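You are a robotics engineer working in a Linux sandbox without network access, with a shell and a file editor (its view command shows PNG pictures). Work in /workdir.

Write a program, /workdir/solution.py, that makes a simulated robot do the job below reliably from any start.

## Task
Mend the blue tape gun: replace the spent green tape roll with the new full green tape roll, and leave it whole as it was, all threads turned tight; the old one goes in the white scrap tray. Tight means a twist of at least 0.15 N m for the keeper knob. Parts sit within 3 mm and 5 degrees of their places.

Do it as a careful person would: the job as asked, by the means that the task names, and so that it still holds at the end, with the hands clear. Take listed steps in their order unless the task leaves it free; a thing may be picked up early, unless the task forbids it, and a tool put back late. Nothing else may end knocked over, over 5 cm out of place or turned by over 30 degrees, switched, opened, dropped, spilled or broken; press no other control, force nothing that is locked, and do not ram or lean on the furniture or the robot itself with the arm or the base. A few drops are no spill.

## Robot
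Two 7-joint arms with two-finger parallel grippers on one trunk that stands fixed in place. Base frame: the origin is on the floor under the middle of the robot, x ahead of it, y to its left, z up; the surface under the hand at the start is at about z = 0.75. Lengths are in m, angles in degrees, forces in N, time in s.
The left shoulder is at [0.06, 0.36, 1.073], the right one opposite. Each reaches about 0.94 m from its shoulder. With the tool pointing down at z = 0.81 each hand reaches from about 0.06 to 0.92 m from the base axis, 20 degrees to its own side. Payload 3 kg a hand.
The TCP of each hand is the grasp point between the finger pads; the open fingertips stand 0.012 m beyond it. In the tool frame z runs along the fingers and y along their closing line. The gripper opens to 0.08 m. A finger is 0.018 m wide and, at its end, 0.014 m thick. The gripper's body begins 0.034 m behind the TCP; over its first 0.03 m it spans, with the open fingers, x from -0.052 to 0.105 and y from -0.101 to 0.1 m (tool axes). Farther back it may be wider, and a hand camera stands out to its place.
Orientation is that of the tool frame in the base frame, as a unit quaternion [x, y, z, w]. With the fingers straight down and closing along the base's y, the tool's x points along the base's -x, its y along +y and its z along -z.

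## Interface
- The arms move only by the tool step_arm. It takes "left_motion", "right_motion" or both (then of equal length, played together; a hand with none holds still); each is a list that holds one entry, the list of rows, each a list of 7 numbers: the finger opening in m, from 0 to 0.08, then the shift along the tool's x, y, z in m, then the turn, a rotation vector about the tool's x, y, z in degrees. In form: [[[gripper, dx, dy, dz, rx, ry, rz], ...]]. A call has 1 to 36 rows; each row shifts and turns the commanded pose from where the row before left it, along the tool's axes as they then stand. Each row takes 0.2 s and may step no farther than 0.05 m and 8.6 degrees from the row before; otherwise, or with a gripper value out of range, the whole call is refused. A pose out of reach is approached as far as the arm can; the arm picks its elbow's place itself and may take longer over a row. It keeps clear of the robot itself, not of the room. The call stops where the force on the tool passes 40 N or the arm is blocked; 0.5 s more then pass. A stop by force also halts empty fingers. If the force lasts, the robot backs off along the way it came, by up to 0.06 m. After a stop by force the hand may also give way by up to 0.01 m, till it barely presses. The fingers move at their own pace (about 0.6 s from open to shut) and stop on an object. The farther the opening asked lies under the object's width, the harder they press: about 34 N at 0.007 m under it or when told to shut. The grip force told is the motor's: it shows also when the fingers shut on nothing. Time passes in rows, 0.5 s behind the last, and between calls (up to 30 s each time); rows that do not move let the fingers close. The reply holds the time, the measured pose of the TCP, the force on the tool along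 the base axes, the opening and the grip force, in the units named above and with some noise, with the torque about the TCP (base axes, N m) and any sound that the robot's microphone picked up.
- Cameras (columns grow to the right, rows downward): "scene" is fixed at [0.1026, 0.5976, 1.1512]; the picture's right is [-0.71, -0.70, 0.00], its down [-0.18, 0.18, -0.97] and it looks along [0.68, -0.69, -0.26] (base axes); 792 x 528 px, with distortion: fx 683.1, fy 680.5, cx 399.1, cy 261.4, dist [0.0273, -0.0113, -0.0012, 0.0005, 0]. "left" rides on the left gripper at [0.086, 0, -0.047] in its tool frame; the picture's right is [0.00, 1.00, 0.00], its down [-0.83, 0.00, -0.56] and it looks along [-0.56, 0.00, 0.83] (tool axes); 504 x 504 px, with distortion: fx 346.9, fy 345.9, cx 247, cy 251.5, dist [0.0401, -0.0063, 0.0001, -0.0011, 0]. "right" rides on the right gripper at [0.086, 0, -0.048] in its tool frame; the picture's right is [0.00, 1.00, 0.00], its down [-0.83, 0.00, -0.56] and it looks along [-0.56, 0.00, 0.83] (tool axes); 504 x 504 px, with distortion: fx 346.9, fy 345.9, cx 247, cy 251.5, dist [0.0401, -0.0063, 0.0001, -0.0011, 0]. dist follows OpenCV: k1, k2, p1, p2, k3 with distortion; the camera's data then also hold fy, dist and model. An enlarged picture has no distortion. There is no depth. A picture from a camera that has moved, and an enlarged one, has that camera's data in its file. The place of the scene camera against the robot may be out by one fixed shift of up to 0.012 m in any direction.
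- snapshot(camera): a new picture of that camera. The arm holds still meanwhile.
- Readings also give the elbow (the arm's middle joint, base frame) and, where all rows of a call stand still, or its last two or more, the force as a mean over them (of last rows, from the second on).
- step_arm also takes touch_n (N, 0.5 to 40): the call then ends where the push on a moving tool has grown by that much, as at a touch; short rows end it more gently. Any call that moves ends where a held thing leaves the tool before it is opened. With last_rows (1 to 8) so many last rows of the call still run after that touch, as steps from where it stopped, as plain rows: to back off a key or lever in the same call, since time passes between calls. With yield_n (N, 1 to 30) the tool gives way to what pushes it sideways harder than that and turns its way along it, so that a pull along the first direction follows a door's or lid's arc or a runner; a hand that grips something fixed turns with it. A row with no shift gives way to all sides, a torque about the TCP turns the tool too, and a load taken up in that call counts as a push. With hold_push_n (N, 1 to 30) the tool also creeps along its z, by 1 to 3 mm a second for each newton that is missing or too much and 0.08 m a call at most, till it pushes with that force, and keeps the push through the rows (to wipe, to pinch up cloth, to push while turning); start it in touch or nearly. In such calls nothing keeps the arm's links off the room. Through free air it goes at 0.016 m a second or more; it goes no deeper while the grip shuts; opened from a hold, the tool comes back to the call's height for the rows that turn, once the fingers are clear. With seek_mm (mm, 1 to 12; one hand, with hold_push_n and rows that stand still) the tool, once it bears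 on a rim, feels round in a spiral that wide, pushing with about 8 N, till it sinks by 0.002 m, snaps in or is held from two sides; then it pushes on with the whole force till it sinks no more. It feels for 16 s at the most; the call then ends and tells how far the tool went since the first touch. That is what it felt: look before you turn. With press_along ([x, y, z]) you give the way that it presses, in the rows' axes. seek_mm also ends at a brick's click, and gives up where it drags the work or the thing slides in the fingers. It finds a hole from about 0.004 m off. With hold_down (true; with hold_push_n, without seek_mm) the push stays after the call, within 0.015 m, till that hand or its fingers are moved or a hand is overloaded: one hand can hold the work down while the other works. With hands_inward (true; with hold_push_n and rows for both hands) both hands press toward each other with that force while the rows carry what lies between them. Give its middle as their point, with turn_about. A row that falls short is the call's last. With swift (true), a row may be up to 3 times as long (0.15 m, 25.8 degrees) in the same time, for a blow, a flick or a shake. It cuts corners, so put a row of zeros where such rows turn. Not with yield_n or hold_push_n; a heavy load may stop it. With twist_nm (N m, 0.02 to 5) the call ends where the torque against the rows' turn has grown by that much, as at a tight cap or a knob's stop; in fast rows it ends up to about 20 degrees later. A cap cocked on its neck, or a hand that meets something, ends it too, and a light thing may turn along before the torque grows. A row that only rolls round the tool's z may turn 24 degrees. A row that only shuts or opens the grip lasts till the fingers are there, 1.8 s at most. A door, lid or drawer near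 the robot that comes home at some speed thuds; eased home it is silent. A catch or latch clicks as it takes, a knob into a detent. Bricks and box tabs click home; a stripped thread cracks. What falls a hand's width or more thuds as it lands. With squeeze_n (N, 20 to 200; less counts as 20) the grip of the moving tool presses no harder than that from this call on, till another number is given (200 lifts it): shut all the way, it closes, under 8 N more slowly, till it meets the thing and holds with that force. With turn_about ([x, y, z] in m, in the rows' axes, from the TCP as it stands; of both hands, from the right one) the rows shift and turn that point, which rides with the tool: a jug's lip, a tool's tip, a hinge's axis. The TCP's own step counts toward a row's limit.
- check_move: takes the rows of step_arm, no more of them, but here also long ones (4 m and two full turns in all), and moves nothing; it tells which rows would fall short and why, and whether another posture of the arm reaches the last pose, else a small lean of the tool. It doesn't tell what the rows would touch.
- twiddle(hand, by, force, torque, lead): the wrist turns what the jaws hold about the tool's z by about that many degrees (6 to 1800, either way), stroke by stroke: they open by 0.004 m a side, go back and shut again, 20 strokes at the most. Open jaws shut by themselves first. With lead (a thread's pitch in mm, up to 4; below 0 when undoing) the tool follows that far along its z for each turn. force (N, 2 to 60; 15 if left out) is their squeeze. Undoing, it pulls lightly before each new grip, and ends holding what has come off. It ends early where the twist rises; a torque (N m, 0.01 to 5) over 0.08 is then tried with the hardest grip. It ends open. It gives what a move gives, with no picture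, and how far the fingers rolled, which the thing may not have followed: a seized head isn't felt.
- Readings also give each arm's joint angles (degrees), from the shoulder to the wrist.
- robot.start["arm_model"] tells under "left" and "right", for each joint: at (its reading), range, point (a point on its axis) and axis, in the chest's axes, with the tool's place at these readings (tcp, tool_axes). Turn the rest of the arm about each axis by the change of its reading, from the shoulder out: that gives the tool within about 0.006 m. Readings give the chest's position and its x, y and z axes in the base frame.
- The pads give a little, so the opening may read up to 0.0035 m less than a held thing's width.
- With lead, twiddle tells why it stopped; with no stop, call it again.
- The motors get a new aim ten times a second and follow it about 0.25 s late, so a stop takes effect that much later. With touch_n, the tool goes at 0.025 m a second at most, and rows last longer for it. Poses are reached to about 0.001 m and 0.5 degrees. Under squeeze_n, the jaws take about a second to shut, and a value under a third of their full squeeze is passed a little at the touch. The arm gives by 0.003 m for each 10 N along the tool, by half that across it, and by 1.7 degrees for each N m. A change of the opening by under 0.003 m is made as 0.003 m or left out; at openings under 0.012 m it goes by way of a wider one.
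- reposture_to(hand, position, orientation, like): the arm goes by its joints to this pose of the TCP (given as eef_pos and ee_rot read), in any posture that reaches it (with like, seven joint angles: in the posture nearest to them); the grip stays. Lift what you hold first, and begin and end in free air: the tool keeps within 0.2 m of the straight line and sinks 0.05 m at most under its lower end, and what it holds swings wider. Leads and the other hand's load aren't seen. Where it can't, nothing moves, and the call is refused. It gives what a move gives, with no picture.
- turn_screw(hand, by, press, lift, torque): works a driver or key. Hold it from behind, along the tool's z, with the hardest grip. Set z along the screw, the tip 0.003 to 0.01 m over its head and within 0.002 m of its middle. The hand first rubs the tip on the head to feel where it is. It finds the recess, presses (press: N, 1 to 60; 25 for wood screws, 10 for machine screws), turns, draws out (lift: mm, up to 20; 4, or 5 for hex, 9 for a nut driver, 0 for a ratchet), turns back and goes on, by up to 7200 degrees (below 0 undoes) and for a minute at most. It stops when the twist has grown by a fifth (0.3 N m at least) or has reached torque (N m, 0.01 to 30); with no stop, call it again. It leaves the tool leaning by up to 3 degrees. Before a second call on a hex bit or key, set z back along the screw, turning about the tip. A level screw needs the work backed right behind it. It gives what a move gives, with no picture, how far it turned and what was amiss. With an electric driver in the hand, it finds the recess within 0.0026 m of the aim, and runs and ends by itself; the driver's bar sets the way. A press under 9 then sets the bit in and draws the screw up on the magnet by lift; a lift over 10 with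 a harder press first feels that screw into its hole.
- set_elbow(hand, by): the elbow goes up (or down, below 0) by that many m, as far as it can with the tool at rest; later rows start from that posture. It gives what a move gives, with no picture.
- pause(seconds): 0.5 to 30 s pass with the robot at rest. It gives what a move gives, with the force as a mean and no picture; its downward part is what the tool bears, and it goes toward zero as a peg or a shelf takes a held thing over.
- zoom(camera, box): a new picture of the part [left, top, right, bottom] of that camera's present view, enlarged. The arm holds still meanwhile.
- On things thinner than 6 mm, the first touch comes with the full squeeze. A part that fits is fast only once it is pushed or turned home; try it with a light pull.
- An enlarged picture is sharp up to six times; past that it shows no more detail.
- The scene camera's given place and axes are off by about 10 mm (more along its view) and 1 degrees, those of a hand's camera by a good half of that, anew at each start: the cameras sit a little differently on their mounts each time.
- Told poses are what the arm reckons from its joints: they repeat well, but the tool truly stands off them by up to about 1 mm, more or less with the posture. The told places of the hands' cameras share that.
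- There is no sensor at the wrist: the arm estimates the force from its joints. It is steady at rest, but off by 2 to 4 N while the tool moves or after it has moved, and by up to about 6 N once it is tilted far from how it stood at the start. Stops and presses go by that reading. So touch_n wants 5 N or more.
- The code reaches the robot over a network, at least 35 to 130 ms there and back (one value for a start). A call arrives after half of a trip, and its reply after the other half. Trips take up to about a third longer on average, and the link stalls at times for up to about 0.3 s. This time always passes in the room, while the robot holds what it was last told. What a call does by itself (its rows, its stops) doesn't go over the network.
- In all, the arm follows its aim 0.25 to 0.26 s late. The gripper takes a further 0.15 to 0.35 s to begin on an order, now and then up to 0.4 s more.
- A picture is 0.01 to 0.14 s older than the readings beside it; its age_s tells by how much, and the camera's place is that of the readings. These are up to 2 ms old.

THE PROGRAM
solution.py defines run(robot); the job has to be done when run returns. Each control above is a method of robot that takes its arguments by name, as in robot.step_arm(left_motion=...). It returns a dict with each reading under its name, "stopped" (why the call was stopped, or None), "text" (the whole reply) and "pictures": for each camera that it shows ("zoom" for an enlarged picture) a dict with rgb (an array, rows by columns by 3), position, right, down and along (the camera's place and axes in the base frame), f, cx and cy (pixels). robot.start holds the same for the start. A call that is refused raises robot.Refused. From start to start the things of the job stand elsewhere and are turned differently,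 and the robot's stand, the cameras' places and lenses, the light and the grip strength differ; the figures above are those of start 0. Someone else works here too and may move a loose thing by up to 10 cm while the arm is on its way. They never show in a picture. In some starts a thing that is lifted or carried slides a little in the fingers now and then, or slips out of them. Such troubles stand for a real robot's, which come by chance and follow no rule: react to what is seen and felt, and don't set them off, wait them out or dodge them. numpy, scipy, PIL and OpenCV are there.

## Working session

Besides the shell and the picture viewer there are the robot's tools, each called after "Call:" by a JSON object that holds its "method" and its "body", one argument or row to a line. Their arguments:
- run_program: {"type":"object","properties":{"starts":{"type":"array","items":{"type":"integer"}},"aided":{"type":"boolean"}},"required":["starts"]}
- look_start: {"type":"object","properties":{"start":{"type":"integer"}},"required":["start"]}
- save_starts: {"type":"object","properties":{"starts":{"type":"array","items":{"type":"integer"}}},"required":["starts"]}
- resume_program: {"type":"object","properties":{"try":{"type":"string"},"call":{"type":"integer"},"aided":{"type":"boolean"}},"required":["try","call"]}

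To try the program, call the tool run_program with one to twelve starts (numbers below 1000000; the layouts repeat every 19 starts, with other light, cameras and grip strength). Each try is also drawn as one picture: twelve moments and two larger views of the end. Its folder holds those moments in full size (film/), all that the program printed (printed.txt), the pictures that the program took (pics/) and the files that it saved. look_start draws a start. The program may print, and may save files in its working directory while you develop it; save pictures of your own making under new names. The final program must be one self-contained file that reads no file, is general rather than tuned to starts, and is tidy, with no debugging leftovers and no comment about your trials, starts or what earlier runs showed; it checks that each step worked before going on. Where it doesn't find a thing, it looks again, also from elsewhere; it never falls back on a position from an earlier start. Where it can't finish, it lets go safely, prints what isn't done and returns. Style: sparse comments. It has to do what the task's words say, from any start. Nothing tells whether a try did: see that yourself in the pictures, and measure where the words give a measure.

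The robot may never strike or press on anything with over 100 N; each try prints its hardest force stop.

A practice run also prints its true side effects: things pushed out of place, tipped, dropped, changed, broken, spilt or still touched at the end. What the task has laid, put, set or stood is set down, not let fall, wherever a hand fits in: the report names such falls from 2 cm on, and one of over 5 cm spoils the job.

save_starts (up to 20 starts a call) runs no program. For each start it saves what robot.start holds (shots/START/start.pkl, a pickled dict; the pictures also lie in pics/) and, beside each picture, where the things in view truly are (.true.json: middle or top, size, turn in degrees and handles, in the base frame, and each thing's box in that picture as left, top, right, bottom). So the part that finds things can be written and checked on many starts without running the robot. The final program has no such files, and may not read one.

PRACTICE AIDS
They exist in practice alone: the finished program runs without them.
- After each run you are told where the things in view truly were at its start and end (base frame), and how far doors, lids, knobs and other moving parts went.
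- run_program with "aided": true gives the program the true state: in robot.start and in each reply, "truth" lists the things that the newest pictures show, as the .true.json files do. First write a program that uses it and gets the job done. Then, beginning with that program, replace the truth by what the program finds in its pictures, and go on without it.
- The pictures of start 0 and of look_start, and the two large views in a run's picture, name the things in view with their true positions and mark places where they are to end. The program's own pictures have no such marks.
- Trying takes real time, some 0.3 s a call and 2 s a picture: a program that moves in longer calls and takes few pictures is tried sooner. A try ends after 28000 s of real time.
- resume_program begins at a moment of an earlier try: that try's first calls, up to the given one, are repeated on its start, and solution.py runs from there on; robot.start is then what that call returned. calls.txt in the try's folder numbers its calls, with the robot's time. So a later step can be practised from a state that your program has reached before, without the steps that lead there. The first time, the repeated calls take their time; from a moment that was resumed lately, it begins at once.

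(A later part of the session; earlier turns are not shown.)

```bash
cd /workdir && cut -c1-230 runs/009_start25/log.txt | sed -n '1,200p'
```

```text
  1 l step t=2.6 [0.48   0.3799 1.05  ] F [-0.5 -1.   1.2] Mz -0.04 gap 0.0799 0.1   [survey/locate_gun/search]
  2 r step t=4.7 [ 0.5398 -0.1397  1.0795] F [ 1.  -0.7  1.6] Mz 0.14 gap 0.0799 0.1   [survey/locate_gun/search]
  3 look right [survey/locate_gun/search] full [0.753, 0.175, 0.774]0 keeper [0.622, -0.246, 0.822]0 spent [0.622, -0.246, 0.787]0
         match blue 0.93 [ 0.632 -0.244] 0.0
         match blue 0.95 [ 0.634 -0.246] 1.0
  4 r step t=7.7 [ 0.6343 -0.246   0.9691] F [1.1 0.4 0.9] Mz 0.27 gap 0.0799 0.1   [survey]
  5 look right [survey] full [0.753, 0.175, 0.774]0 keeper [0.622, -0.246, 0.822]0 spent [0.622, -0.246, 0.787]0
         match grey 0.87 [ 0.628 -0.244] 0.0
         circle chroma [ 0.6291 -0.2428  0.8166] share 0.83 slant 0.0
  6 r step t=9.6 [ 0.6284 -0.2426  0.8638] F [ 0.6 -0.9  2.9] Mz 0.22 gap 0.0799 0.0   [survey]
  7 look right [survey] full [0.753, 0.175, 0.774]0 keeper [0.622, -0.246, 0.822]0 spent [0.622, -0.246, 0.787]0
         match grey 0.64 [ 0.6311 -0.2428] 0.0
         circle chroma [ 0.6293 -0.242   0.8166] share 0.68 slant 0.0
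  8 r step t=10.5 [ 0.629  -0.243   0.8847] F [ 1.1 -0.9 -0.3] Mz 0.1 gap 0.0799 0.0   [survey]
  9 r step t=13.5 [ 0.6594 -0.2119  0.8993] F [ 2.1 -1.   1.6] Mz 0.13 gap 0.0799 0.1   [survey]
 10 look right [survey] full [0.753, 0.175, 0.774]0 keeper [0.622, -0.246, 0.822]0 spent [0.622, -0.246, 0.787]0
         match grey 0.82 [ 0.6213 -0.24  ] 0.0
         circle chroma [ 0.6212 -0.2404  0.8162] share 0.74 slant 0.0
 11 r step t=16.9 [ 0.6211 -0.24    0.8848] F [ 2.7 -0.9  2.1] Mz 0.06 gap 0.0799 0.1   [survey]
 12 r step t=17.7 [ 0.621  -0.2397  0.8638] F [ 2.7 -1.1  2.1] Mz 0.16 gap 0.0799 0.0   [survey]
 13 look right [survey] full [0.753, 0.175, 0.774]0 keeper [0.622, -0.246, 0.822]0 spent [0.622, -0.246, 0.787]0
         match grey 0.91 [ 0.6152 -0.2464] 0.0
         circle chroma [ 0.6163 -0.2479  0.8165] share 0.94 slant 0.0
 14 r step t=19.6 [ 0.6164 -0.2479  0.9684] F [-0.1 -1.9  0.7] Mz 0.02 gap 0.0799 0.0   [survey]
 15 look right [survey] full [0.753, 0.175, 0.774]0 keeper [0.622, -0.246, 0.822]0 spent [0.622, -0.246, 0.787]0
         match grey 0.92 [ 0.6143 -0.2479] 0.0
         circle chroma [ 0.6159 -0.2481  0.8159] share 0.96 slant 0.0
       calibrate (array([-0.0022, -0.0067, -0.0014, -0.001 , -0.011 ,  0.019 ]), array([ 0.6232, -0.2464]), 0.00018799784384096116)
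 16 r step t=24.9 [ 0.384  -0.2896  1.0502] F [ 1.6 -0.9  1.5] Mz 0.03 gap 0.0799 0.0   [remove_knob/find_room]
 17 look right [remove_knob/find_room] full [0.753, 0.175, 0.774]0 keeper [0.622, -0.246, 0.822]0 spent [0.622, -0.246, 0.787]0
       free [ 0.4139 -0.29  ] wish [ 0.4139 -0.29  ]
 18 r step t=27.2 [ 0.5828 -0.2153  1.0007] F [ 1.7 -1.1  2.3] Mz 0.1 gap 0.0799 0.0   [remove_knob/steady_gun/locate_gun/search]
 19 look right [remove_knob/steady_gun/locate_gun/search] full [0.753, 0.175, 0.774]0 keeper [0.622, -0.246, 0.822]0 spent [0.622, -0.246, 0.787]0
         match blue 0.93 [ 0.6246 -0.2498] 0.0
         match blue 0.93 [ 0.6266 -0.2518] 1.0
 20 r step t=29.6 [ 0.5772 -0.3024  0.9504] F [ 1.9 -1.1  0.3] Mz 0.02 gap 0.0799 0.1   [remove_knob/steady_gun]
 21 l step t=33.0 [ 0.6672 -0.0759  0.8841] F [ 1.3  0.7 -0.1] Mz -0.01 gap 0.0799 0.0   [remove_knob/steady_gun]
 22 l step t=34.1 [ 0.6678 -0.0756  0.837 ] F [ 1.3 -0.8  0.2] Mz 0.07 gap 0.0799 0.0   [remove_knob/steady_gun]
 23 l step t=36.6 [ 0.6677 -0.0754  0.788 ] F [ 0.2 -1.5  0.8] Mz -0.18 gap 0.0799 0.0 {'touch_n': 8}  [remove_knob/steady_gun]
 24 l step t=39.2 [ 0.6675 -0.0753  0.7881] F [-0.6 -0.5  2.5] Mz -0.32 gap 0.0402 18.8 {'squeeze_n': 20}  [remove_knob/steady_gun]
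 25 l step t=40.3 [ 0.6675 -0.0752  0.7881] F [ 0.1 -1.3  1.1] Mz -0.2 gap 0.0433 0.1 {'squeeze_n': 200}  [remove_knob/steady_gun]
 26 r step t=43.9 [ 0.6268 -0.252   0.8861] F [ 1.7 -2.2  1.5] Mz 0.05 gap 0.048 0.0   [remove_knob/unscrew/grip_knob/sight/sight_hub]
 27 r step t=44.7 [ 0.6262 -0.2516  0.8755] F [ 2.1 -1.6  0.6] Mz 0.16 gap 0.048 0.1   [remove_knob/unscrew/grip_knob/sight/sight_hub]
 28 look right [remove_knob/unscrew/grip_knob/sight/sight_hub] full [0.753, 0.175, 0.774]0 keeper [0.622, -0.246, 0.822]0 spent [0.622, -0.246, 0.787]0
         match grey 0.72 [ 0.6226 -0.2498] 0.0
         circle chroma [ 0.6233 -0.246   0.8141] share 0.82 slant 0.0
 29 r step t=45.5 [ 0.6234 -0.246   0.8757] F [ 0.9 -2.1  1.2] Mz 0.12 gap 0.048 0.1   [remove_knob/unscrew/grip_knob/sight/sight_hub]
 30 look right [remove_knob/unscrew/grip_knob/sight/sight_hub] full [0.753, 0.175, 0.774]0 keeper [0.622, -0.246, 0.822]0 spent [0.622, -0.246, 0.787]0
         match grey 0.71 [ 0.6233 -0.248 ] 0.0
         circle chroma [ 0.623  -0.2457  0.814 ] share 0.79 slant 0.0
 31 r step t=47.0 [ 0.6231 -0.2453  0.8546] F [ 4.4 -1.9  3. ] Mz 0.24 gap 0.048 0.1   [remove_knob/unscrew/grip_knob]
 32 r step t=47.8 [ 0.623  -0.2455  0.8544] F [ 4.9 -1.3  2.3] Mz 0.23 gap 0.048 0.0 {'touch_n': 6} ['right hand out of reach, approached as far as the arm can: row 1 (row 1: the arm would meet the other arm; short by 0.006 m and 
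 33 r step t=48.6 [ 0.6223 -0.2465  0.8746] F [ 3.8 -0.8  0.8] Mz 0.22 gap 0.048 0.0   [remove_knob/unscrew/grip_knob/sight/sight_hub]
 34 look right [remove_knob/unscrew/grip_knob/sight/sight_hub] full [0.753, 0.175, 0.774]0 keeper [0.622, -0.246, 0.822]0 spent [0.622, -0.246, 0.787]0
         match grey 0.71 [ 0.623  -0.2497] 0.0
         circle chroma [ 0.6233 -0.2463  0.8139] share 0.78 slant 0.0
 35 r step t=49.8 [ 0.6227 -0.2462  0.8545] F [3.1 0.  1.8] Mz -0.05 gap 0.048 0.1   [remove_knob/unscrew/grip_knob]
 36 r step t=50.5 [ 0.6226 -0.2462  0.853 ] F [3.5 0.4 1.8] Mz -0.07 gap 0.048 0.0 {'touch_n': 6} ['right hand out of reach, approached as far as the arm can: row 1 (row 1: the arm would meet the other arm; short by 0.005 m and 0.
 37 r step t=51.4 [ 0.6235 -0.2465  0.8753] F [ 1.  -0.7  2.1] Mz 0.05 gap 0.048 0.0   [remove_knob/unscrew/grip_knob/sight/sight_hub]
 38 look right [remove_knob/unscrew/grip_knob/sight/sight_hub] full [0.753, 0.175, 0.774]0 keeper [0.622, -0.246, 0.822]0 spent [0.622, -0.246, 0.787]0
         match grey 0.72 [ 0.6213 -0.2483] 0.0
         circle chroma [ 0.6231 -0.2452  0.8142] share 0.79 slant 0.0
 39 r step t=52.8 [ 0.6233 -0.2457  0.8542] F [0.7 0.4 2.2] Mz 0.15 gap 0.048 0.1   [remove_knob/unscrew/grip_knob]
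 40 r step t=53.6 [ 0.6232 -0.2456  0.8531] F [1.  0.5 1.9] Mz 0.18 gap 0.048 0.0 {'touch_n': 6} ['right hand out of reach, approached as far as the arm can: row 1 (row 1: the arm would meet the other arm; short by 0.005 m and 0.0
 41 r step t=54.4 [ 0.6238 -0.2453  0.8849] F [1.4 0.  2. ] Mz 0.12 gap 0.048 0.1   [withdraw]
 42 r step t=57.7 [ 0.4197 -0.4597  1.0494] F [ 0.8 -1.6 -0.2] Mz 0.03 gap 0.048 0.0   [withdraw]
 43 l step t=59.3 [ 0.6677 -0.0759  0.7885] F [ 1.9  1.9 -2.3] Mz 0.0 gap 0.0799 0.0   [withdraw/release_gun]
 44 l step t=61.0 [ 0.6671 -0.0763  0.8845] F [ 0.9 -0.7 -1.7] Mz -0.15 gap 0.0799 0.0   [withdraw/release_gun]
 45 l step t=64.4 [0.4789 0.3805 1.0488] F [ 0.4 -2.1  0. ] Mz 0.13 gap 0.0799 0.1   [withdraw/release_gun]
 46 l step t=65.2 [0.4792 0.3802 1.049 ] F [ 0.8 -2.8 -0.1] Mz 0.12 gap 0.0799 0.0   [withdraw]
```

```bash
cd /workdir && cut -c1-200 runs/009_start28/log.txt | tail -62
```

```text
         circle red [ 0.7293 -0.3794  0.8909] share 0.31 slant 3.2
         circle red [ 0.7294 -0.3758  0.8909] share 0.31 slant 3.4
       sits_square True [ 0.0018 -0.0402 -0.0062]
 66 r step t=273.9 [ 0.6944 -0.4033  0.8849] F [ 0.8 -0.7  0. ] Mz 0.08 gap 0.004 34.7   [scrap_spent_roll/carry]
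 67 r step t=275.7 [ 0.6947 -0.4031  0.8264] F [ 0.3 -0.3 -0.8] Mz 0.16 gap 0.004 34.8   [scrap_spent_roll/set_down]
 68 r step t=278.0 [ 0.6952 -0.4037  0.795 ] F [ 0.  -0.1  0.8] Mz 0.16 gap 0.004 34.9 {'touch_n': 5} ["stopped in row 6 (right hand): the force on the tool changed by as much as was asked; the comman
 69 r step t=279.6 [ 0.6952 -0.4037  0.795 ] F [ 0.3 -0.1  0.3] Mz 0.18 gap 0.0199 0.0   [scrap_spent_roll/set_down/let_go]
 70 r step t=281.4 [ 0.6946 -0.4036  0.8852] F [-0.2 -0.4 -0.3] Mz -0.24 gap 0.0199 0.0   [scrap_spent_roll/set_down/let_go]
 71 r step t=284.8 [ 0.6569 -0.4062  0.9994] F [-0.6 -0.4 -2. ] Mz 0.0 gap 0.0199 0.0   [scrap_spent_roll/search]
 72 look right [scrap_spent_roll/search] full [0.857, 0.193, 0.774]0 keeper [0.546, -0.211, 0.76]0 spent [0.735, -0.407, 0.778]0
         match pale 0.85 [ 0.729  -0.4064] 6.0
 73 look right [scrap_spent_roll] full [0.857, 0.193, 0.774]0 keeper [0.546, -0.211, 0.76]0 spent [0.735, -0.407, 0.778]0
         match green 0.85 [ 0.737  -0.4064] 180.0
         circle red [ 0.7338 -0.4067  0.8043] share 0.50 slant 0.0
 74 l step t=287.0 [ 0.8142 -0.0084  0.7899] F [-0.3  1.5  1.5] Mz -0.18 gap 0.08 0.1   [mount_full_roll/release_gun]
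 75 l step t=288.8 [ 0.8137 -0.0084  0.8854] F [-2.6 -0.2  1.2] Mz -0.01 gap 0.08 0.0   [mount_full_roll/release_gun]
 76 l step t=292.8 [0.4782 0.3801 1.0494] F [-2.3 -1.7 -0.1] Mz 0.03 gap 0.08 0.0   [mount_full_roll/release_gun]
 77 r step t=295.6 [ 0.5245 -0.0585  1.05  ] F [ 0.3 -0.6 -0.7] Mz 0.23 gap 0.0199 0.0   [mount_full_roll/find_room]
 78 look right [mount_full_roll/find_room] full [0.857, 0.193, 0.774]0 keeper [0.546, -0.211, 0.76]0 spent [0.735, -0.407, 0.778]0
       free [ 0.5543 -0.06  ] wish [ 0.5543 -0.06  ]
 79 r step t=298.7 [ 0.4196 -0.4595  1.0509] F [ 1.3  0.2 -1.6] Mz 0.04 gap 0.0199 0.1   [mount_full_roll/search]
 80 l step t=301.5 [0.7913 0.1894 1.0006] F [-0.9 -0.6  0.6] Mz -0.05 gap 0.08 0.1   [mount_full_roll/search]
 81 look left [mount_full_roll/search] full [0.857, 0.193, 0.774]0 keeper [0.546, -0.211, 0.76]0 spent [0.735, -0.407, 0.778]0
         match green 0.98 [0.8504 0.1951] 0.0
         circle greener [0.8504 0.1951 0.798 ] share 0.00 slant 0.0
 82 l step t=303.6 [0.6985 0.301  1.0793] F [ 0.9 -2.1  2.5] Mz -0.01 gap 0.08 0.2   [mount_full_roll/search]
 83 look left [mount_full_roll/search] full [0.857, 0.193, 0.774]0 keeper [0.546, -0.211, 0.76]0 spent [0.735, -0.407, 0.778]0
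         match green 0.98 [0.85 0.19] 0.0
         circle greener [0.8493 0.1906 0.798 ] share 0.18 slant 0.0
 84 l step t=305.7 [0.5387 0.2801 1.0789] F [-0.3 -0.3  0.4] Mz -0.06 gap 0.08 0.0   [mount_full_roll/search]
 85 look left [mount_full_roll/search] full [0.857, 0.193, 0.774]0 keeper [0.546, -0.211, 0.76]0 spent [0.735, -0.407, 0.778]0
         match green 0.96 [0.852 0.19 ] 0.0
         circle greener [0.8519 0.189  0.798 ] share 0.32 slant 0.0
 86 l step t=307.6 [0.478  0.3799 1.0495] F [0.  0.2 1.3] Mz -0.05 gap 0.08 0.1   [mount_full_roll/search]
 87 r step t=310.6 [ 0.5399 -0.1386  1.0797] F [ 0.6 -0.4 -1.3] Mz 0.06 gap 0.0199 0.0   [mount_full_roll/search]
 88 look right [mount_full_roll/search] full [0.857, 0.193, 0.774]0 keeper [0.546, -0.211, 0.76]0 spent [0.735, -0.407, 0.778]0
         match green 0.37 [ 0.736 -0.41 ] 0.0
         circle greener [ 0.736 -0.41   0.798] share 0.00 slant 0.0
 89 r step t=312.7 [ 0.6999 -0.1984  1.08  ] F [ 0.9 -1.   0.3] Mz -0.02 gap 0.0199 0.1   [mount_full_roll/search]
 90 look right [mount_full_roll/search] full [0.857, 0.193, 0.774]0 keeper [0.546, -0.211, 0.76]0 spent [0.735, -0.407, 0.778]0
         match green 0.35 [ 0.736 -0.408] 0.0
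         circle greener [ 0.7357 -0.4073  0.798 ] share 0.22 slant 0.0
 91 r step t=315.6 [ 0.4199 -0.4593  1.0511] F [-0.2 -1.4 -0.5] Mz 0.03 gap 0.0199 0.0   [mount_full_roll/search]
 92 l step t=318.0 [0.3184 0.1998 1.0789] F [1.1 1.5 0.7] Mz -0.1 gap 0.08 0.1   [mount_full_roll/search]
 93 look left [mount_full_roll/search] full [0.857, 0.193, 0.774]0 keeper [0.546, -0.211, 0.76]0 spent [0.735, -0.407, 0.778]0
         match green 0.13 [0.7   0.174] 0.0
         circle greener [0.7   0.174 0.798] share 0.00 slant 0.0
 94 l step t=321.1 [0.4974 0.5505 1.0791] F [-0.2 -1.2 -0.5] Mz 0.01 gap 0.08 0.0   [mount_full_roll/search]
 95 look left [mount_full_roll/search] full [0.857, 0.193, 0.774]0 keeper [0.546, -0.211, 0.76]0 spent [0.735, -0.407, 0.778]0
         match green 0.19 [0.73  0.278] 0.0
         circle greener [0.7299 0.2831 0.798 ] share 0.04 slant 0.0
 96 l step t=323.2 [0.4783 0.3804 1.0489] F [-0.4  0.1  0.4] Mz -0.18 gap 0.08 0.1   [mount_full_roll/search]
 97 r step t=325.8 [ 0.3201 -0.1484  1.0806] F [-0.2  0.6 -1.8] Mz 0.02 gap 0.0199 0.0   [mount_full_roll/search]
 98 look right [mount_full_roll/search] full [0.857, 0.193, 0.774]0 keeper [0.546, -0.211, 0.76]0 spent [0.735, -0.407, 0.778]0
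         match green 0.15 [ 0.606 -0.382] 0.0
         circle greener [ 0.606 -0.382  0.798] share 0.01 slant 0.0
 99 r step t=328.5 [ 0.5    -0.3982  1.0808] F [ 0.2 -0.1 -1.1] Mz 0.06 gap 0.0199 0.0   [mount_full_roll/search]
100 look right [mount_full_roll/search] full [0.857, 0.193, 0.774]0 keeper [0.546, -0.211, 0.76]0 spent [0.735, -0.407, 0.778]0
         match green 0.38 [ 0.738 -0.406] 0.0
         circle greener [ 0.7372 -0.4056  0.798 ] share 0.20 slant 0.0
101 r step t=330.4 [ 0.4202 -0.4584  1.0516] F [-0.1 -0.7 -2.4] Mz 0.12 gap 0.0199 0.0   [withdraw]
102 l step t=331.2 [0.4781 0.3801 1.0491] F [ 0.  -1.9  2.7] Mz -0.03 gap 0.08 0.1   [withdraw]
```

```bash
cd /workdir && cut -c1-250 runs/009_start19/log.txt | grep -v "match" | sed -n '24,300p' | sed 's/stopped in row . (\(right\|left\) hand): the force on the tool changed by as much as was asked[^]]*/TOUCH/' | cut -c1-210
```

```text
       free [ 0.4913 -0.1143] wish [ 0.4913 -0.1143]
 18 r step t=27.5 [ 0.662  -0.0481  0.9988] F [-0.4 -1.5  1. ] Mz -0.07 gap 0.08 0.1   [remove_knob/steady_gun/locate_gun/search]
 19 look right [remove_knob/steady_gun/locate_gun/search] full [0.863, 0.312, 0.774]0 keeper [0.702, -0.077, 0.822]0 spent [0.702, -0.077, 0.787]0
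 20 r step t=30.0 [ 0.655  -0.1312  0.9489] F [ 1.5 -0.5  0.7] Mz -0.07 gap 0.08 0.1   [remove_knob/steady_gun]
 21 l step t=33.5 [0.7453 0.0955 0.8851] F [-0.2  1.1  1.6] Mz -0.1 gap 0.08 0.0   [remove_knob/steady_gun]
 22 l step t=34.4 [0.7454 0.0947 0.8363] F [-0.1  0.7 -1. ] Mz -0.15 gap 0.08 0.1   [remove_knob/steady_gun]
 23 l step t=37.0 [0.7458 0.0947 0.7885] F [-0.3  1.6  1. ] Mz 0.03 gap 0.08 0.1 {'touch_n': 8}  [remove_knob/steady_gun]
 24 l step t=39.5 [0.7459 0.095  0.7886] F [-0.6  1.8  1.6] Mz -0.03 gap 0.0406 19.8 {'squeeze_n': 20}  [remove_knob/steady_gun]
 25 l step t=40.7 [0.7459 0.0949 0.7886] F [-0.5  1.4  0.9] Mz 0.0 gap 0.0433 0.1 {'squeeze_n': 200}  [remove_knob/steady_gun]
 26 r step t=44.1 [ 0.7039 -0.0808  0.8834] F [-0.1 -0.7  0. ] Mz 0.05 gap 0.048 0.1   [remove_knob/unscrew/grip_knob/sight/sight_hub]
 27 r step t=44.9 [ 0.704  -0.0801  0.8741] F [ 0.5 -2.   1.9] Mz 0.06 gap 0.048 0.1   [remove_knob/unscrew/grip_knob/sight/sight_hub]
 28 look right [remove_knob/unscrew/grip_knob/sight/sight_hub] full [0.863, 0.312, 0.774]0 keeper [0.702, -0.078, 0.822]0 spent [0.702, -0.078, 0.787]0
         circle chroma [ 0.7022 -0.0792  0.814 ] share 0.81 slant 0.0
 29 r step t=46.0 [ 0.7014 -0.0794  0.8541] F [ 1.4 -1.9  1.3] Mz -0.02 gap 0.048 0.0   [remove_knob/unscrew/grip_knob]
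 30 r step t=47.6 [ 0.7012 -0.0789  0.8283] F [ 1.  -1.6  1. ] Mz -0.07 gap 0.048 0.0 {'touch_n': 6}  [remove_knob/unscrew/grip_knob]
 31 r twid t=113.5 [ 0.7005 -0.0797  0.8321] F [ 2.  -1.4 -1.2] Mz -0.08 gap 0.0456 0.0 {'by': -1800, 'force': 20, 'lead': np.float64(-1.25)} ['fingers rolled: -870.0', 'strokes: 6'] [remove_knob/unscrew]
 32 r step t=118.3 [ 0.7023 -0.0793  0.8764] F [ 0.5 -1.7 -1.1] Mz -0.09 gap 0.0484 0.1   [remove_knob/unscrew/grip_knob/sight/sight_hub]
 33 look right [remove_knob/unscrew/grip_knob/sight/sight_hub] full [0.863, 0.312, 0.774]0 keeper [0.701, -0.079, 0.825]0 spent [0.701, -0.079, 0.787]0
         circle chroma [ 0.7006 -0.0804  0.8169] share 0.78 slant 0.0
 34 r step t=119.4 [ 0.7002 -0.0805  0.8577] F [ 0.7 -1.4  1. ] Mz 0.03 gap 0.0484 0.1   [remove_knob/unscrew/grip_knob]
 35 r step t=121.0 [ 0.701  -0.0807  0.8326] F [ 0.  -1.5  1.5] Mz 0.03 gap 0.0484 0.1 {'touch_n': 6}  [remove_knob/unscrew/grip_knob]
 36 r twid t=187.5 [ 0.6989 -0.0826  0.8366] F [ 0.9 -0.5  0. ] Mz -0.12 gap 0.0456 0.0 {'by': -1800, 'force': 20, 'lead': np.float64(-1.25)} ['fingers rolled: -870.0', 'strokes: 6'] [remove_knob/unscrew]
 37 r step t=192.6 [ 0.701  -0.0808  0.8747] F [ 1.2 -1.3 -1.8] Mz -0.09 gap 0.0484 0.0   [remove_knob/unscrew/grip_knob/sight/sight_hub]
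 38 look right [remove_knob/unscrew/grip_knob/sight/sight_hub] full [0.863, 0.312, 0.774]0 keeper [0.699, -0.082, 0.828]0 spent [0.699, -0.082, 0.787]0
         circle chroma [ 0.6989 -0.083   0.82  ] share 0.78 slant 0.0
 39 r step t=193.6 [ 0.6981 -0.0828  0.8596] F [ 0.  -0.8  1.2] Mz -0.06 gap 0.0484 0.1   [remove_knob/unscrew/grip_knob]
 40 r step t=195.2 [ 0.6986 -0.0828  0.8347] F [ 0.4 -0.8  0.2] Mz -0.12 gap 0.0484 0.2 {'touch_n': 6}  [remove_knob/unscrew/grip_knob]
 41 r twid t=232.0 [ 0.6969 -0.0836  0.8412] F [ 0.4 -1.1 -0.1] Mz 0.01 gap 0.0296 18.8 {'by': -1800, 'force': 20, 'lead': np.float64(-1.25)} ['fingers rolled: -510.0', 'strokes: 4', 'stopped: it has come off i
 42 r step t=233.2 [ 0.6967 -0.0835  0.8421] F [ 0.  -1.7 -0.6] Mz 0.03 gap 0.0293 25.1   [remove_knob/unscrew]
 43 r step t=235.1 [ 0.6966 -0.0832  0.8862] F [ 1.1 -2.1 -2.2] Mz 0.1 gap 0.0293 25.3   [remove_knob/unscrew]
 44 r step t=239.9 [ 0.4907 -0.1138  0.8857] F [ 1.9 -1.1  1. ] Mz -0.02 gap 0.0293 25.0   [remove_knob/put_aside/carry]
 45 r step t=241.9 [ 0.4907 -0.1142  0.7978] F [ 1.1 -1.7  1. ] Mz -0.12 gap 0.0293 24.7   [remove_knob/put_aside/set_down]
 46 r step t=244.1 [ 0.4905 -0.1139  0.7674] F [ 0.3 -1.1  2.2] Mz 0.01 gap 0.0293 24.4 {'touch_n': 5} ["TOUCH
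 47 r step t=245.7 [ 0.4906 -0.1139  0.7674] F [ 0.5 -1.5  1.2] Mz -0.03 gap 0.0452 0.1   [remove_knob/put_aside/set_down/let_go]
 48 r step t=247.5 [ 0.49   -0.1149  0.8848] F [-1.1 -0.9 -1.1] Mz 0.02 gap 0.0452 0.2   [remove_knob/put_aside/set_down/let_go]
 49 r step t=250.9 [ 0.591  -0.3046  1.0009] F [-0.8 -1.1  0.3] Mz 0.02 gap 0.0452 0.1   [scrap_spent_roll/search]
 50 look right [scrap_spent_roll/search] full [0.863, 0.312, 0.774]0 keeper [0.491, -0.114, 0.76]0 spent [0.697, -0.083, 0.787]0
 51 r step t=254.6 [ 0.6985 -0.0835  0.8847] F [ 0.6 -1.5  0.2] Mz -0.01 gap 0.0484 0.2   [scrap_spent_roll/sight/sight_hub]
 52 r step t=255.4 [ 0.6988 -0.0841  0.8752] F [ 0.5 -1.1  1.3] Mz 0.09 gap 0.0484 0.0   [scrap_spent_roll/sight/sight_hub]
 53 look right [scrap_spent_roll/sight/sight_hub] full [0.863, 0.312, 0.774]0 keeper [0.491, -0.114, 0.76]0 spent [0.697, -0.083, 0.788]0
         circle red [ 0.6962 -0.084   0.8115] share 0.76 slant 0.0
 54 r step t=256.6 [ 0.6986 -0.0842  0.8851] F [-0.2 -1.4 -1.1] Mz -0.01 gap 0.0484 0.1   [scrap_spent_roll/pick]
 55 r step t=257.8 [ 0.656  -0.0855  0.9153] F [-1.  -1.2  0.3] Mz 0.08 gap 0.0203 0.1   [scrap_spent_roll/pick]
 56 look right [scrap_spent_roll/pick] full [0.863, 0.312, 0.774]0 keeper [0.491, -0.114, 0.76]0 spent [0.696, -0.083, 0.787]0
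         circle red [ 0.696  -0.0841  0.8117] share 0.84 slant 0.0
 57 r step t=259.1 [ 0.6567 -0.0856  0.845 ] F [ 1.1 -0.8  0.9] Mz 0.11 gap 0.0203 0.1   [scrap_spent_roll/pick]
 58 look right [scrap_spent_roll/pick] full [0.863, 0.312, 0.774]0 keeper [0.491, -0.114, 0.76]0 spent [0.696, -0.083, 0.787]0
         circle red [ 0.696  -0.0839  0.8112] share 0.69 slant 0.0
 59 r step t=260.3 [ 0.6567 -0.086   0.8451] F [ 1.1 -0.8  0.6] Mz 0.11 gap 0.0203 0.0   [scrap_spent_roll/pick]
 60 r step t=262.5 [ 0.6567 -0.0851  0.8052] F [ 1.1 -2.3  0.8] Mz 0.01 gap 0.0203 0.1 {'touch_n': 6}  [scrap_spent_roll/pick]
 61 r step t=264.4 [ 0.6568 -0.0853  0.8052] F [ 0.3 -2.   1.4] Mz 0.03 gap 0.0039 25.2   [scrap_spent_roll/pick]
 62 r step t=266.4 [ 0.6566 -0.0856  0.8854] F [ 0.2 -1.5 -1.9] Mz 0.1 gap 0.0039 24.8   [scrap_spent_roll/pick]
 63 r step t=268.8 [ 0.6153 -0.249   0.8847] F [ 1.1 -0.3  0.1] Mz -0.08 gap 0.0039 25.0   [scrap_spent_roll/carry]
 64 look right [scrap_spent_roll] full [0.863, 0.312, 0.774]0 keeper [0.491, -0.114, 0.76]0 spent [0.655, -0.249, 0.867]0
 65 look right [scrap_spent_roll/sits_square] full [0.863, 0.312, 0.774]0 keeper [0.491, -0.114, 0.76]0 spent [0.655, -0.249, 0.867]0
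         circle red [ 0.6545 -0.249   0.8909] share 0.48 slant 0.2
         circle red [ 0.6542 -0.2496  0.8895] share 0.42 slant 2.9
         circle red [ 0.6546 -0.2486  0.8915] share 0.41 slant 1.7
       sits_square True [ 0.0005 -0.0392 -0.0062]
 66 r step t=270.3 [ 0.6244 -0.2785  0.8849] F [-1.1 -1.   0.8] Mz 0.04 gap 0.0039 25.0   [scrap_spent_roll/carry]
 67 r step t=272.2 [ 0.6246 -0.2786  0.8259] F [ 0.3 -1.7  1.6] Mz 0.21 gap 0.0039 25.1   [scrap_spent_roll/set_down]
 68 r step t=274.4 [ 0.6245 -0.2788  0.7952] F [ 0.  -0.6  1.2] Mz 0.04 gap 0.0039 25.1 {'touch_n': 5} ["TOUCH
 69 r step t=275.8 [ 0.6245 -0.2787  0.7952] F [-0.1 -0.6  1. ] Mz 0.05 gap 0.0199 0.1   [scrap_spent_roll/set_down/let_go]
 70 r step t=277.7 [ 0.6244 -0.2784  0.8848] F [-0.5 -1.1  0.1] Mz -0.13 gap 0.0199 0.1   [scrap_spent_roll/set_down/let_go]
 71 r step t=281.1 [ 0.5867 -0.2774  1.0008] F [ 0.2 -1.2 -0.2] Mz -0.04 gap 0.0199 0.1   [scrap_spent_roll/search]
 72 look right [scrap_spent_roll/search] full [0.863, 0.312, 0.774]0 keeper [0.491, -0.114, 0.76]0 spent [0.664, -0.278, 0.778]0
 73 look right [scrap_spent_roll] full [0.863, 0.312, 0.774]0 keeper [0.491, -0.114, 0.76]0 spent [0.664, -0.278, 0.778]0
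         circle red [ 0.6636 -0.2795  0.8036] share 0.44 slant 0.0
 74 l step t=283.3 [0.7459 0.0949 0.7888] F [ 1.1  0.2 -0.2] Mz -0.18 gap 0.08 0.1   [mount_full_roll/release_gun]
 75 l step t=285.1 [0.7461 0.0951 0.885 ] F [-0.7  0.5  0. ] Mz -0.17 gap 0.08 0.1   [mount_full_roll/release_gun]
 76 l step t=288.5 [0.481  0.3795 1.051 ] F [1.7 0.1 0.3] Mz -0.01 gap 0.08 0.0   [mount_full_roll/release_gun]
 77 r step t=291.2 [0.4535 0.0222 1.0511] F [ 0.6 -1.8  0.9] Mz -0.08 gap 0.0199 0.2   [mount_full_roll/find_room]
 78 look right [mount_full_roll/find_room] full [0.863, 0.312, 0.774]0 keeper [0.491, -0.114, 0.76]0 spent [0.664, -0.278, 0.778]0
       free [0.4843 0.0223] wish [0.4843 0.0223]
 79 r step t=294.7 [ 0.419  -0.4611  1.0501] F [1.9 0.1 1.4] Mz 0.01 gap 0.0199 0.2   [mount_full_roll/search]
 80 l step t=297.0 [0.7001 0.2966 1.0002] F [-1.   0.5  1. ] Mz -0.2 gap 0.08 0.0   [mount_full_roll/search]
 81 look left [mount_full_roll/search] full [0.863, 0.312, 0.774]0 keeper [0.491, -0.114, 0.76]0 spent [0.664, -0.278, 0.778]0
         circle greener [0.8592 0.3135 0.798 ] share 0.83 slant 0.0
 82 l step t=300.8 [0.8159 0.3157 0.9008] F [-0.1  0.5  0.5] Mz -0.12 gap 0.0538 0.1   [mount_full_roll/pick]
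 83 look left [mount_full_roll/pick] full [0.863, 0.312, 0.774]0 keeper [0.491, -0.114, 0.76]0 spent [0.664, -0.278, 0.778]0
         circle greener [0.8648 0.3157 0.7998] share 0.98 slant 0.0
 84 l step t=302.1 [0.8223 0.3175 0.8305] F [-0.2  0.7  0.8] Mz -0.12 gap 0.0538 0.0   [mount_full_roll/pick]
 85 look left [mount_full_roll/pick] full [0.863, 0.312, 0.774]0 keeper [0.491, -0.114, 0.76]0 spent [0.664, -0.278, 0.778]0
         circle greener [0.8646 0.3156 0.7991] share 0.54 slant 0.0
 86 l step t=303.2 [0.822  0.3174 0.8301] F [-0.1  1.5  1.4] Mz -0.12 gap 0.0538 0.1   [mount_full_roll/pick]
 87 l step t=305.4 [0.8218 0.3176 0.79  ] F [0.1 0.7 0.2] Mz 0.04 gap 0.0538 0.2 {'touch_n': 6}  [mount_full_roll/pick]
 88 l step t=307.1 [0.8218 0.3177 0.7901] F [1.  1.8 0.6] Mz 0.05 gap 0.0129 24.9   [mount_full_roll/pick]
 89 l step t=309.3 [0.8224 0.3179 0.8845] F [ 0.4  0.8 -0.8] Mz 0.02 gap 0.0125 25.0   [mount_full_roll/pick]
 90 l step t=313.7 [0.4421 0.0253 0.8855] F [-0.1  1.3 -0.3] Mz -0.12 gap 0.0125 25.3   [mount_full_roll/put_aside/carry]
 91 l step t=315.5 [0.4416 0.0253 0.8204] F [ 0.1 -0.2 -1.6] Mz 0.07 gap 0.0125 25.3   [mount_full_roll/put_aside/set_down]
 92 l step t=317.8 [0.4423 0.0251 0.79  ] F [ 0.2  1.7 -0.8] Mz -0.01 gap 0.0125 25.3 {'touch_n': 5} ["TOUCH
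 93 l step t=319.4 [0.4424 0.0251 0.79  ] F [0.2 1.7 0.1] Mz 0.0 gap 0.0285 0.0   [mount_full_roll/put_aside/set_down/let_go]
 94 l step t=321.2 [0.4416 0.0255 0.8848] F [0.7 1.  0.4] Mz -0.09 gap 0.0285 0.2   [mount_full_roll/put_aside/set_down/let_go]
 95 l step t=324.9 [0.4784 0.3804 1.0503] F [-1.1  0.4  1.1] Mz -0.14 gap 0.0285 0.1   [mount_full_roll/sight_flange/sight_hub]
 96 r step t=328.4 [ 0.6954 -0.0839  0.8857] F [ 0.4 -2.8  0.1] Mz -0.01 gap 0.048 0.1   [mount_full_roll/sight_flange/sight_hub]
 97 r step t=329.3 [ 0.6955 -0.0842  0.876 ] F [ 0.2 -0.8  0.6] Mz 0.1 gap 0.048 0.1   [mount_full_roll/sight_flange/sight_hub]
 98 look right [mount_full_roll/sight_flange/sight_hub] full [0.486, 0.022, 0.774]0 keeper [0.491, -0.114, 0.76]0 spent [0.664, -0.278, 0.778]0
         circle warmer [ 0.6962 -0.0841  0.763 ] share 0.62 slant 0.0
 99 r step t=330.2 [ 0.6954 -0.0844  0.8853] F [ 1.1 -0.9 -1.2] Mz 0.04 gap 0.048 0.0   [mount_full_roll/pick]
100 r step t=332.8 [ 0.4531 -0.0071  0.9006] F [ 0.8 -1.5  0.9] Mz 0.25 gap 0.0538 0.2   [mount_full_roll/pick]
101 look right [mount_full_roll/pick] full [0.486, 0.022, 0.774]0 keeper [0.491, -0.114, 0.76]0 spent [0.664, -0.278, 0.778]0
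         circle greener [0.4854 0.0213 0.7974] share 0.89 slant 0.0
102 r step t=334.1 [ 0.4516 -0.008   0.831 ] F [ 0.5 -1.6  1.1] Mz 0.07 gap 0.0538 0.1   [mount_full_roll/pick]
103 look right [mount_full_roll/pick] full [0.486, 0.022, 0.774]0 keeper [0.491, -0.114, 0.76]0 spent [0.664, -0.278, 0.778]0
         circle greener [0.4855 0.0215 0.7975] share 0.60 slant 0.0
104 r step t=335.2 [ 0.4518 -0.0083  0.8305] F [ 0.1 -0.9  0.4] Mz 0.11 gap 0.0538 0.0   [mount_full_roll/pick]
105 r step t=337.4 [ 0.4527 -0.0076  0.7903] F [ 0.8 -0.6  0.7] Mz 0.04 gap 0.0538 0.1 {'touch_n': 6}  [mount_full_roll/pick]
106 r step t=339.4 [ 0.4526 -0.0077  0.7904] F [ 0.7 -0.9  0.7] Mz 0.04 gap 0.0129 24.8   [mount_full_roll/pick]
107 r step t=341.7 [ 0.4516 -0.0078  0.8859] F [ 0.3 -0.3 -2.6] Mz 0.12 gap 0.0129 25.0   [mount_full_roll/pick]
108 r step t=344.3 [ 0.6514 -0.0849  0.8851] F [ 0.  -1.3 -0.7] Mz 0.15 gap 0.0129 24.7   [mount_full_roll/carry]
109 look right [mount_full_roll/sits_square] full [0.695, -0.084, 0.869]0 keeper [0.491, -0.114, 0.76]0 spent [0.664, -0.278, 0.778]0
         circle greener [ 0.695  -0.0852  0.8925] share 0.49 slant 0.3
         circle greener [ 0.695  -0.0852  0.8925] share 0.49 slant 0.3
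         circle greener [ 0.6957 -0.0859  0.8957] share 0.26 slant 4.5
       sits_square True [ 0.0013 -0.0436 -0.0074]
110 r step t=345.5 [ 0.6518 -0.0835  0.8854] F [-0.3 -2.4 -1. ] Mz 0.12 gap 0.0129 25.4   [mount_full_roll/carry]
111 r step t=347.3 [ 0.6521 -0.0837  0.8565] F [ 0.2 -1.7  0.3] Mz -0.02 gap 0.0129 24.8   [mount_full_roll]
112 r step t=350.2 [ 0.6522 -0.0831  0.8039] F [ 0.1 -2.9  6.1] Mz -0.07 gap 0.0129 25.1 {'touch_n': 15}  [mount_full_roll]
113 r step t=352.2 [ 0.6522 -0.0831  0.804 ] F [ 1.8 -2.   0.4] Mz -0.07 gap 0.0289 0.1   [mount_full_roll/let_go]
114 r step t=354.1 [ 0.6524 -0.0834  0.8854] F [-0.8 -0.9 -0.6] Mz -0.08 gap 0.0289 0.0   [mount_full_roll/let_go]
115 r step t=355.4 [ 0.6945 -0.0845  0.8858] F [ 2.3 -1.3 -0.3] Mz -0.01 gap 0.0476 0.1   [mount_full_roll/seat_roll/sight/sight_hub]
116 r step t=356.2 [ 0.6957 -0.0836  0.876 ] F [ 1.  -0.1  3.2] Mz 0.12 gap 0.0476 0.0   [mount_full_roll/seat_roll/sight/sight_hub]
117 look right [mount_full_roll/seat_roll/sight/sight_hub] full [0.696, -0.083, 0.787]0 keeper [0.491, -0.114, 0.76]0 spent [0.664, -0.278, 0.778]0
         circle greener [ 0.6958 -0.0834  0.8112] share 0.96 slant 0.3
118 r step t=357.3 [ 0.6954 -0.0836  0.8858] F [ 1.  -1.9  0.8] Mz 0.16 gap 0.0476 0.0   [refit_knob/steady_gun/locate_gun/search]
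119 r step t=360.7 [ 0.6541 -0.0531  1.0014] F [ 1.1 -2.3 -1.3] Mz 0.02 gap 0.0476 0.1   [refit_knob/steady_gun/locate_gun/search]
120 look right [refit_knob/steady_gun/locate_gun/search] full [0.696, -0.083, 0.787]0 keeper [0.491, -0.114, 0.76]0 spent [0.664, -0.278, 0.778]0
121 r step t=363.2 [ 0.646  -0.1327  0.9508] F [-0.2 -2.   1.5] Mz 0.01 gap 0.0476 0.0   [refit_knob/steady_gun]
122 l step t=366.7 [0.7438 0.0899 0.8849] F [-1.2  0.4  1. ] Mz -0.01 gap 0.08 0.0   [refit_knob/steady_gun]
123 l step t=367.6 [0.7444 0.0901 0.8369] F [-0.5  1.5 -0.4] Mz -0.03 gap 0.08 0.1   [refit_knob/steady_gun]
124 l step t=370.2 [0.7437 0.0898 0.7884] F [-1.1  0.   2. ] Mz -0.01 gap 0.08 0.1 {'touch_n': 8}  [refit_knob/steady_gun]
125 l step t=372.8 [0.7437 0.0899 0.7886] F [ 0.1 -0.5  2. ] Mz 0.16 gap 0.0406 19.3 {'squeeze_n': 20}  [refit_knob/steady_gun]
126 l step t=374.1 [0.7436 0.0899 0.7886] F [-0.4  0.2  2. ] Mz -0.07 gap 0.0433 0.0 {'squeeze_n': 200}  [refit_knob/steady_gun]
127 r step t=378.2 [ 0.6961 -0.0847  0.8863] F [ 0.2 -2.2  0.4] Mz -0.1 gap 0.0476 0.0   [refit_knob/sight/sight_hub]
128 r step t=379.1 [ 0.6962 -0.0847  0.8763] F [-1.  -1.6  0.1] Mz -0.13 gap 0.0476 0.0   [refit_knob/sight/sight_hub]
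129 look right [refit_knob/sight/sight_hub] full [0.696, -0.083, 0.787]0 keeper [0.491, -0.114, 0.76]0 spent [0.664, -0.278, 0.778]0
         circle greener [ 0.6957 -0.0835  0.8111] share 0.96 slant 0.0
130 r step t=380.2 [ 0.696  -0.0848  0.8859] F [-0.1 -1.  -0.9] Mz -0.11 gap 0.0476 0.0   [refit_knob/pick]
131 r step t=382.4 [ 0.4895 -0.1142  0.8851] F [ 0.3 -1.3 -0.6] Mz 0.01 gap 0.0476 0.1   [refit_knob/pick]
132 r step t=383.2 [ 0.4892 -0.1136  0.8784] F [ 1.2 -0.7 -0.3] Mz -0.09 gap 0.0476 0.1   [refit_knob/pick]
133 look right [refit_knob/pick] full [0.696, -0.083, 0.787]0 keeper [0.491, -0.114, 0.76]0 spent [0.664, -0.278, 0.778]0
         circle chroma [ 0.4909 -0.1151  0.7533] share 0.89 slant 0.0
134 r step t=384.5 [ 0.4901 -0.1145  0.808 ] F [ 0.8 -2.4 -0.4] Mz 0.02 gap 0.0476 0.0   [refit_knob/pick]
135 look right [refit_knob/pick] full [0.696, -0.083, 0.787]0 keeper [0.491, -0.114, 0.76]0 spent [0.664, -0.278, 0.778]0
         circle chroma [ 0.4902 -0.1145  0.7527] share 0.99 slant 0.0
136 r step t=385.5 [ 0.4898 -0.1137  0.8083] F [ 1.5 -1.9 -0.8] Mz 0.0 gap 0.0476 0.1   [refit_knob/pick]
137 r step t=387.7 [ 0.4899 -0.1138  0.7675] F [ 0.  -1.8  1.8] Mz 0.01 gap 0.0476 0.0 {'touch_n': 6}  [refit_knob/pick]
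138 r step t=389.4 [ 0.4898 -0.1137  0.7674] F [-0.1 -1.8  1.6] Mz 0.02 gap 0.0293 25.1   [refit_knob/pick]
139 r step t=391.8 [ 0.4896 -0.1146  0.8856] F [ 0.  -0.3 -1.7] Mz 0.11 gap 0.0293 24.7   [refit_knob/pick]
140 r step t=393.8 [ 0.5949 -0.1016  0.8856] F [ 0.5 -1.2  1.2] Mz -0.08 gap 0.0293 24.6   [refit_knob/set_on_stud/carry]
141 look right [refit_knob/set_on_stud/sits_square] full [0.696, -0.083, 0.787]0 keeper [0.595, -0.102, 0.878]0 spent [0.664, -0.278, 0.778]0
         circle chroma [ 0.5943 -0.1021  0.87  ] share 0.62 slant 0.7
         circle chroma [ 0.5942 -0.1014  0.8701] share 0.54 slant 3.1
         circle chroma [ 0.5943 -0.1021  0.87  ] share 0.62 slant 0.8
       sits_square True [0.0006 0.0006 0.0156]
142 r step t=396.1 [ 0.6956 -0.0821  0.8859] F [ 0.9 -1.7  0.3] Mz -0.05 gap 0.0293 24.8   [refit_knob/set_on_stud/carry]
143 r step t=397.2 [ 0.6961 -0.0825  0.8541] F [-0.9 -0.9  1.4] Mz -0.02 gap 0.0293 24.9   [refit_knob/set_on_stud]
144 r step t=398.6 [ 0.6958 -0.082   0.8417] F [ 0.9 -1.4  0.6] Mz 0.11 gap 0.0293 25.3 {'touch_n': 6} ["TOUCH
145 r step t=402.1 [ 0.6946 -0.0836  0.8363] F [0.3 0.2 0.5] Mz -0.03 gap 0.0293 25.0 {'hold_push_n': 8, 'seek_mm': 5} ['the right tool went since the first touch: [-0.0014, -0.0018, -0.0054]', 'stopped in row 
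146 r twid t=470.5 [ 0.6943 -0.0842  0.8322] F [ 1.  -0.6  0.9] Mz 0.01 gap 0.0456 0.1 {'by': 1800, 'force': 20, 'lead': np.float64(1.25), 'torque': 0.3} ['fingers rolled: 1070.0', 'strokes: 7'] [refit_knob/tig
147 r step t=476.0 [ 0.6963 -0.083   0.8743] F [ 0.3 -0.4  0.1] Mz -0.1 gap 0.0484 0.2   [refit_knob/tighten/grip_knob/sight/sight_hub]
148 look right [refit_knob/tighten/grip_knob/sight/sight_hub] full [0.694, -0.084, 0.787]0 keeper [0.694, -0.084, 0.826]0 spent [0.664, -0.278, 0.778]0
         circle chroma [ 0.6939 -0.0854  0.8178] share 0.88 slant 0.0
149 r step t=477.0 [ 0.6936 -0.0844  0.8573] F [ 1.8 -1.4  0.3] Mz -0.16 gap 0.0484 0.1   [refit_knob/tighten/grip_knob]
150 r step t=478.6 [ 0.6942 -0.0847  0.8317] F [ 0.  -0.8  0.2] Mz -0.06 gap 0.0484 0.1 {'touch_n': 6}  [refit_knob/tighten/grip_knob]
151 r twid t=547.6 [ 0.6936 -0.0851  0.8281] F [-0.1 -2.2  0. ] Mz 0.04 gap 0.0449 0.0 {'by': 1800, 'force': 20, 'lead': np.float64(1.25), 'torque': 0.3} ['fingers rolled: 1070.0', 'strokes: 7'] [refit_knob/tig
152 r step t=553.0 [ 0.6929 -0.0856  0.8737] F [ 0.2  0.  -0.7] Mz 0.05 gap 0.048 0.0   [refit_knob/tighten/grip_knob/sight/sight_hub]
153 look right [refit_knob/tighten/grip_knob/sight/sight_hub] full [0.693, -0.084, 0.787]0 keeper [0.693, -0.085, 0.822]0 spent [0.664, -0.278, 0.778]0
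         circle chroma [ 0.6928 -0.0861  0.8147] share 1.00 slant 0.0
154 r step t=554.2 [ 0.6915 -0.086   0.8537] F [ 0.3 -3.   0.6] Mz 0.04 gap 0.048 0.1   [refit_knob/tighten/grip_knob]
155 r step t=555.9 [ 0.6923 -0.0861  0.8287] F [ 0.7 -2.2  1.7] Mz 0.15 gap 0.048 0.1 {'touch_n': 6}  [refit_knob/tighten/grip_knob]
156 r twid t=571.5 [ 0.6915 -0.0846  0.8293] F [ 0.9 -2.1 -0.3] Mz -0.03 gap 0.0449 0.0 {'by': 1800, 'force': 20, 'lead': np.float64(1.25), 'torque': 0.3} ['fingers rolled: 47.0', 'strokes: 2', 'stopped: the tw
157 r step t=572.9 [ 0.6931 -0.0859  0.8753] F [-0.6 -2.7 -1.1] Mz -0.04 gap 0.048 0.1   [refit_knob/tighten/sight/sight_hub]
158 look right [refit_knob/tighten/sight/sight_hub] full [0.692, -0.084, 0.787]0 keeper [0.692, -0.085, 0.822]0 spent [0.664, -0.278, 0.778]0
         circle chroma [ 0.6916 -0.0865  0.8145] share 1.00 slant 0.0
159 r step t=573.9 [ 0.6927 -0.0861  0.8849] F [0.5 0.1 0.5] Mz -0.06 gap 0.048 0.1   [withdraw]
160 r step t=577.3 [ 0.4195 -0.4593  1.0507] F [ 1.9 -0.2 -0.1] Mz 0.05 gap 0.048 0.1   [withdraw]
161 l step t=579.0 [0.744  0.0899 0.7886] F [-0.5 -0.7  0.5] Mz -0.2 gap 0.08 0.0   [withdraw/release_gun]
162 l step t=580.8 [0.7433 0.0898 0.8844] F [ 0.1 -0.2 -0.9] Mz -0.16 gap 0.08 0.0   [withdraw/release_gun]
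163 l step t=584.2 [0.477  0.3788 1.0493] F [-0.2  1.2 -1.4] Mz -0.17 gap 0.08 0.1   [withdraw/release_gun]
164 l step t=585.0 [0.4771 0.3787 1.0494] F [-0.2  1.1 -1.3] Mz -0.18 gap 0.08 0.1   [withdraw]
```

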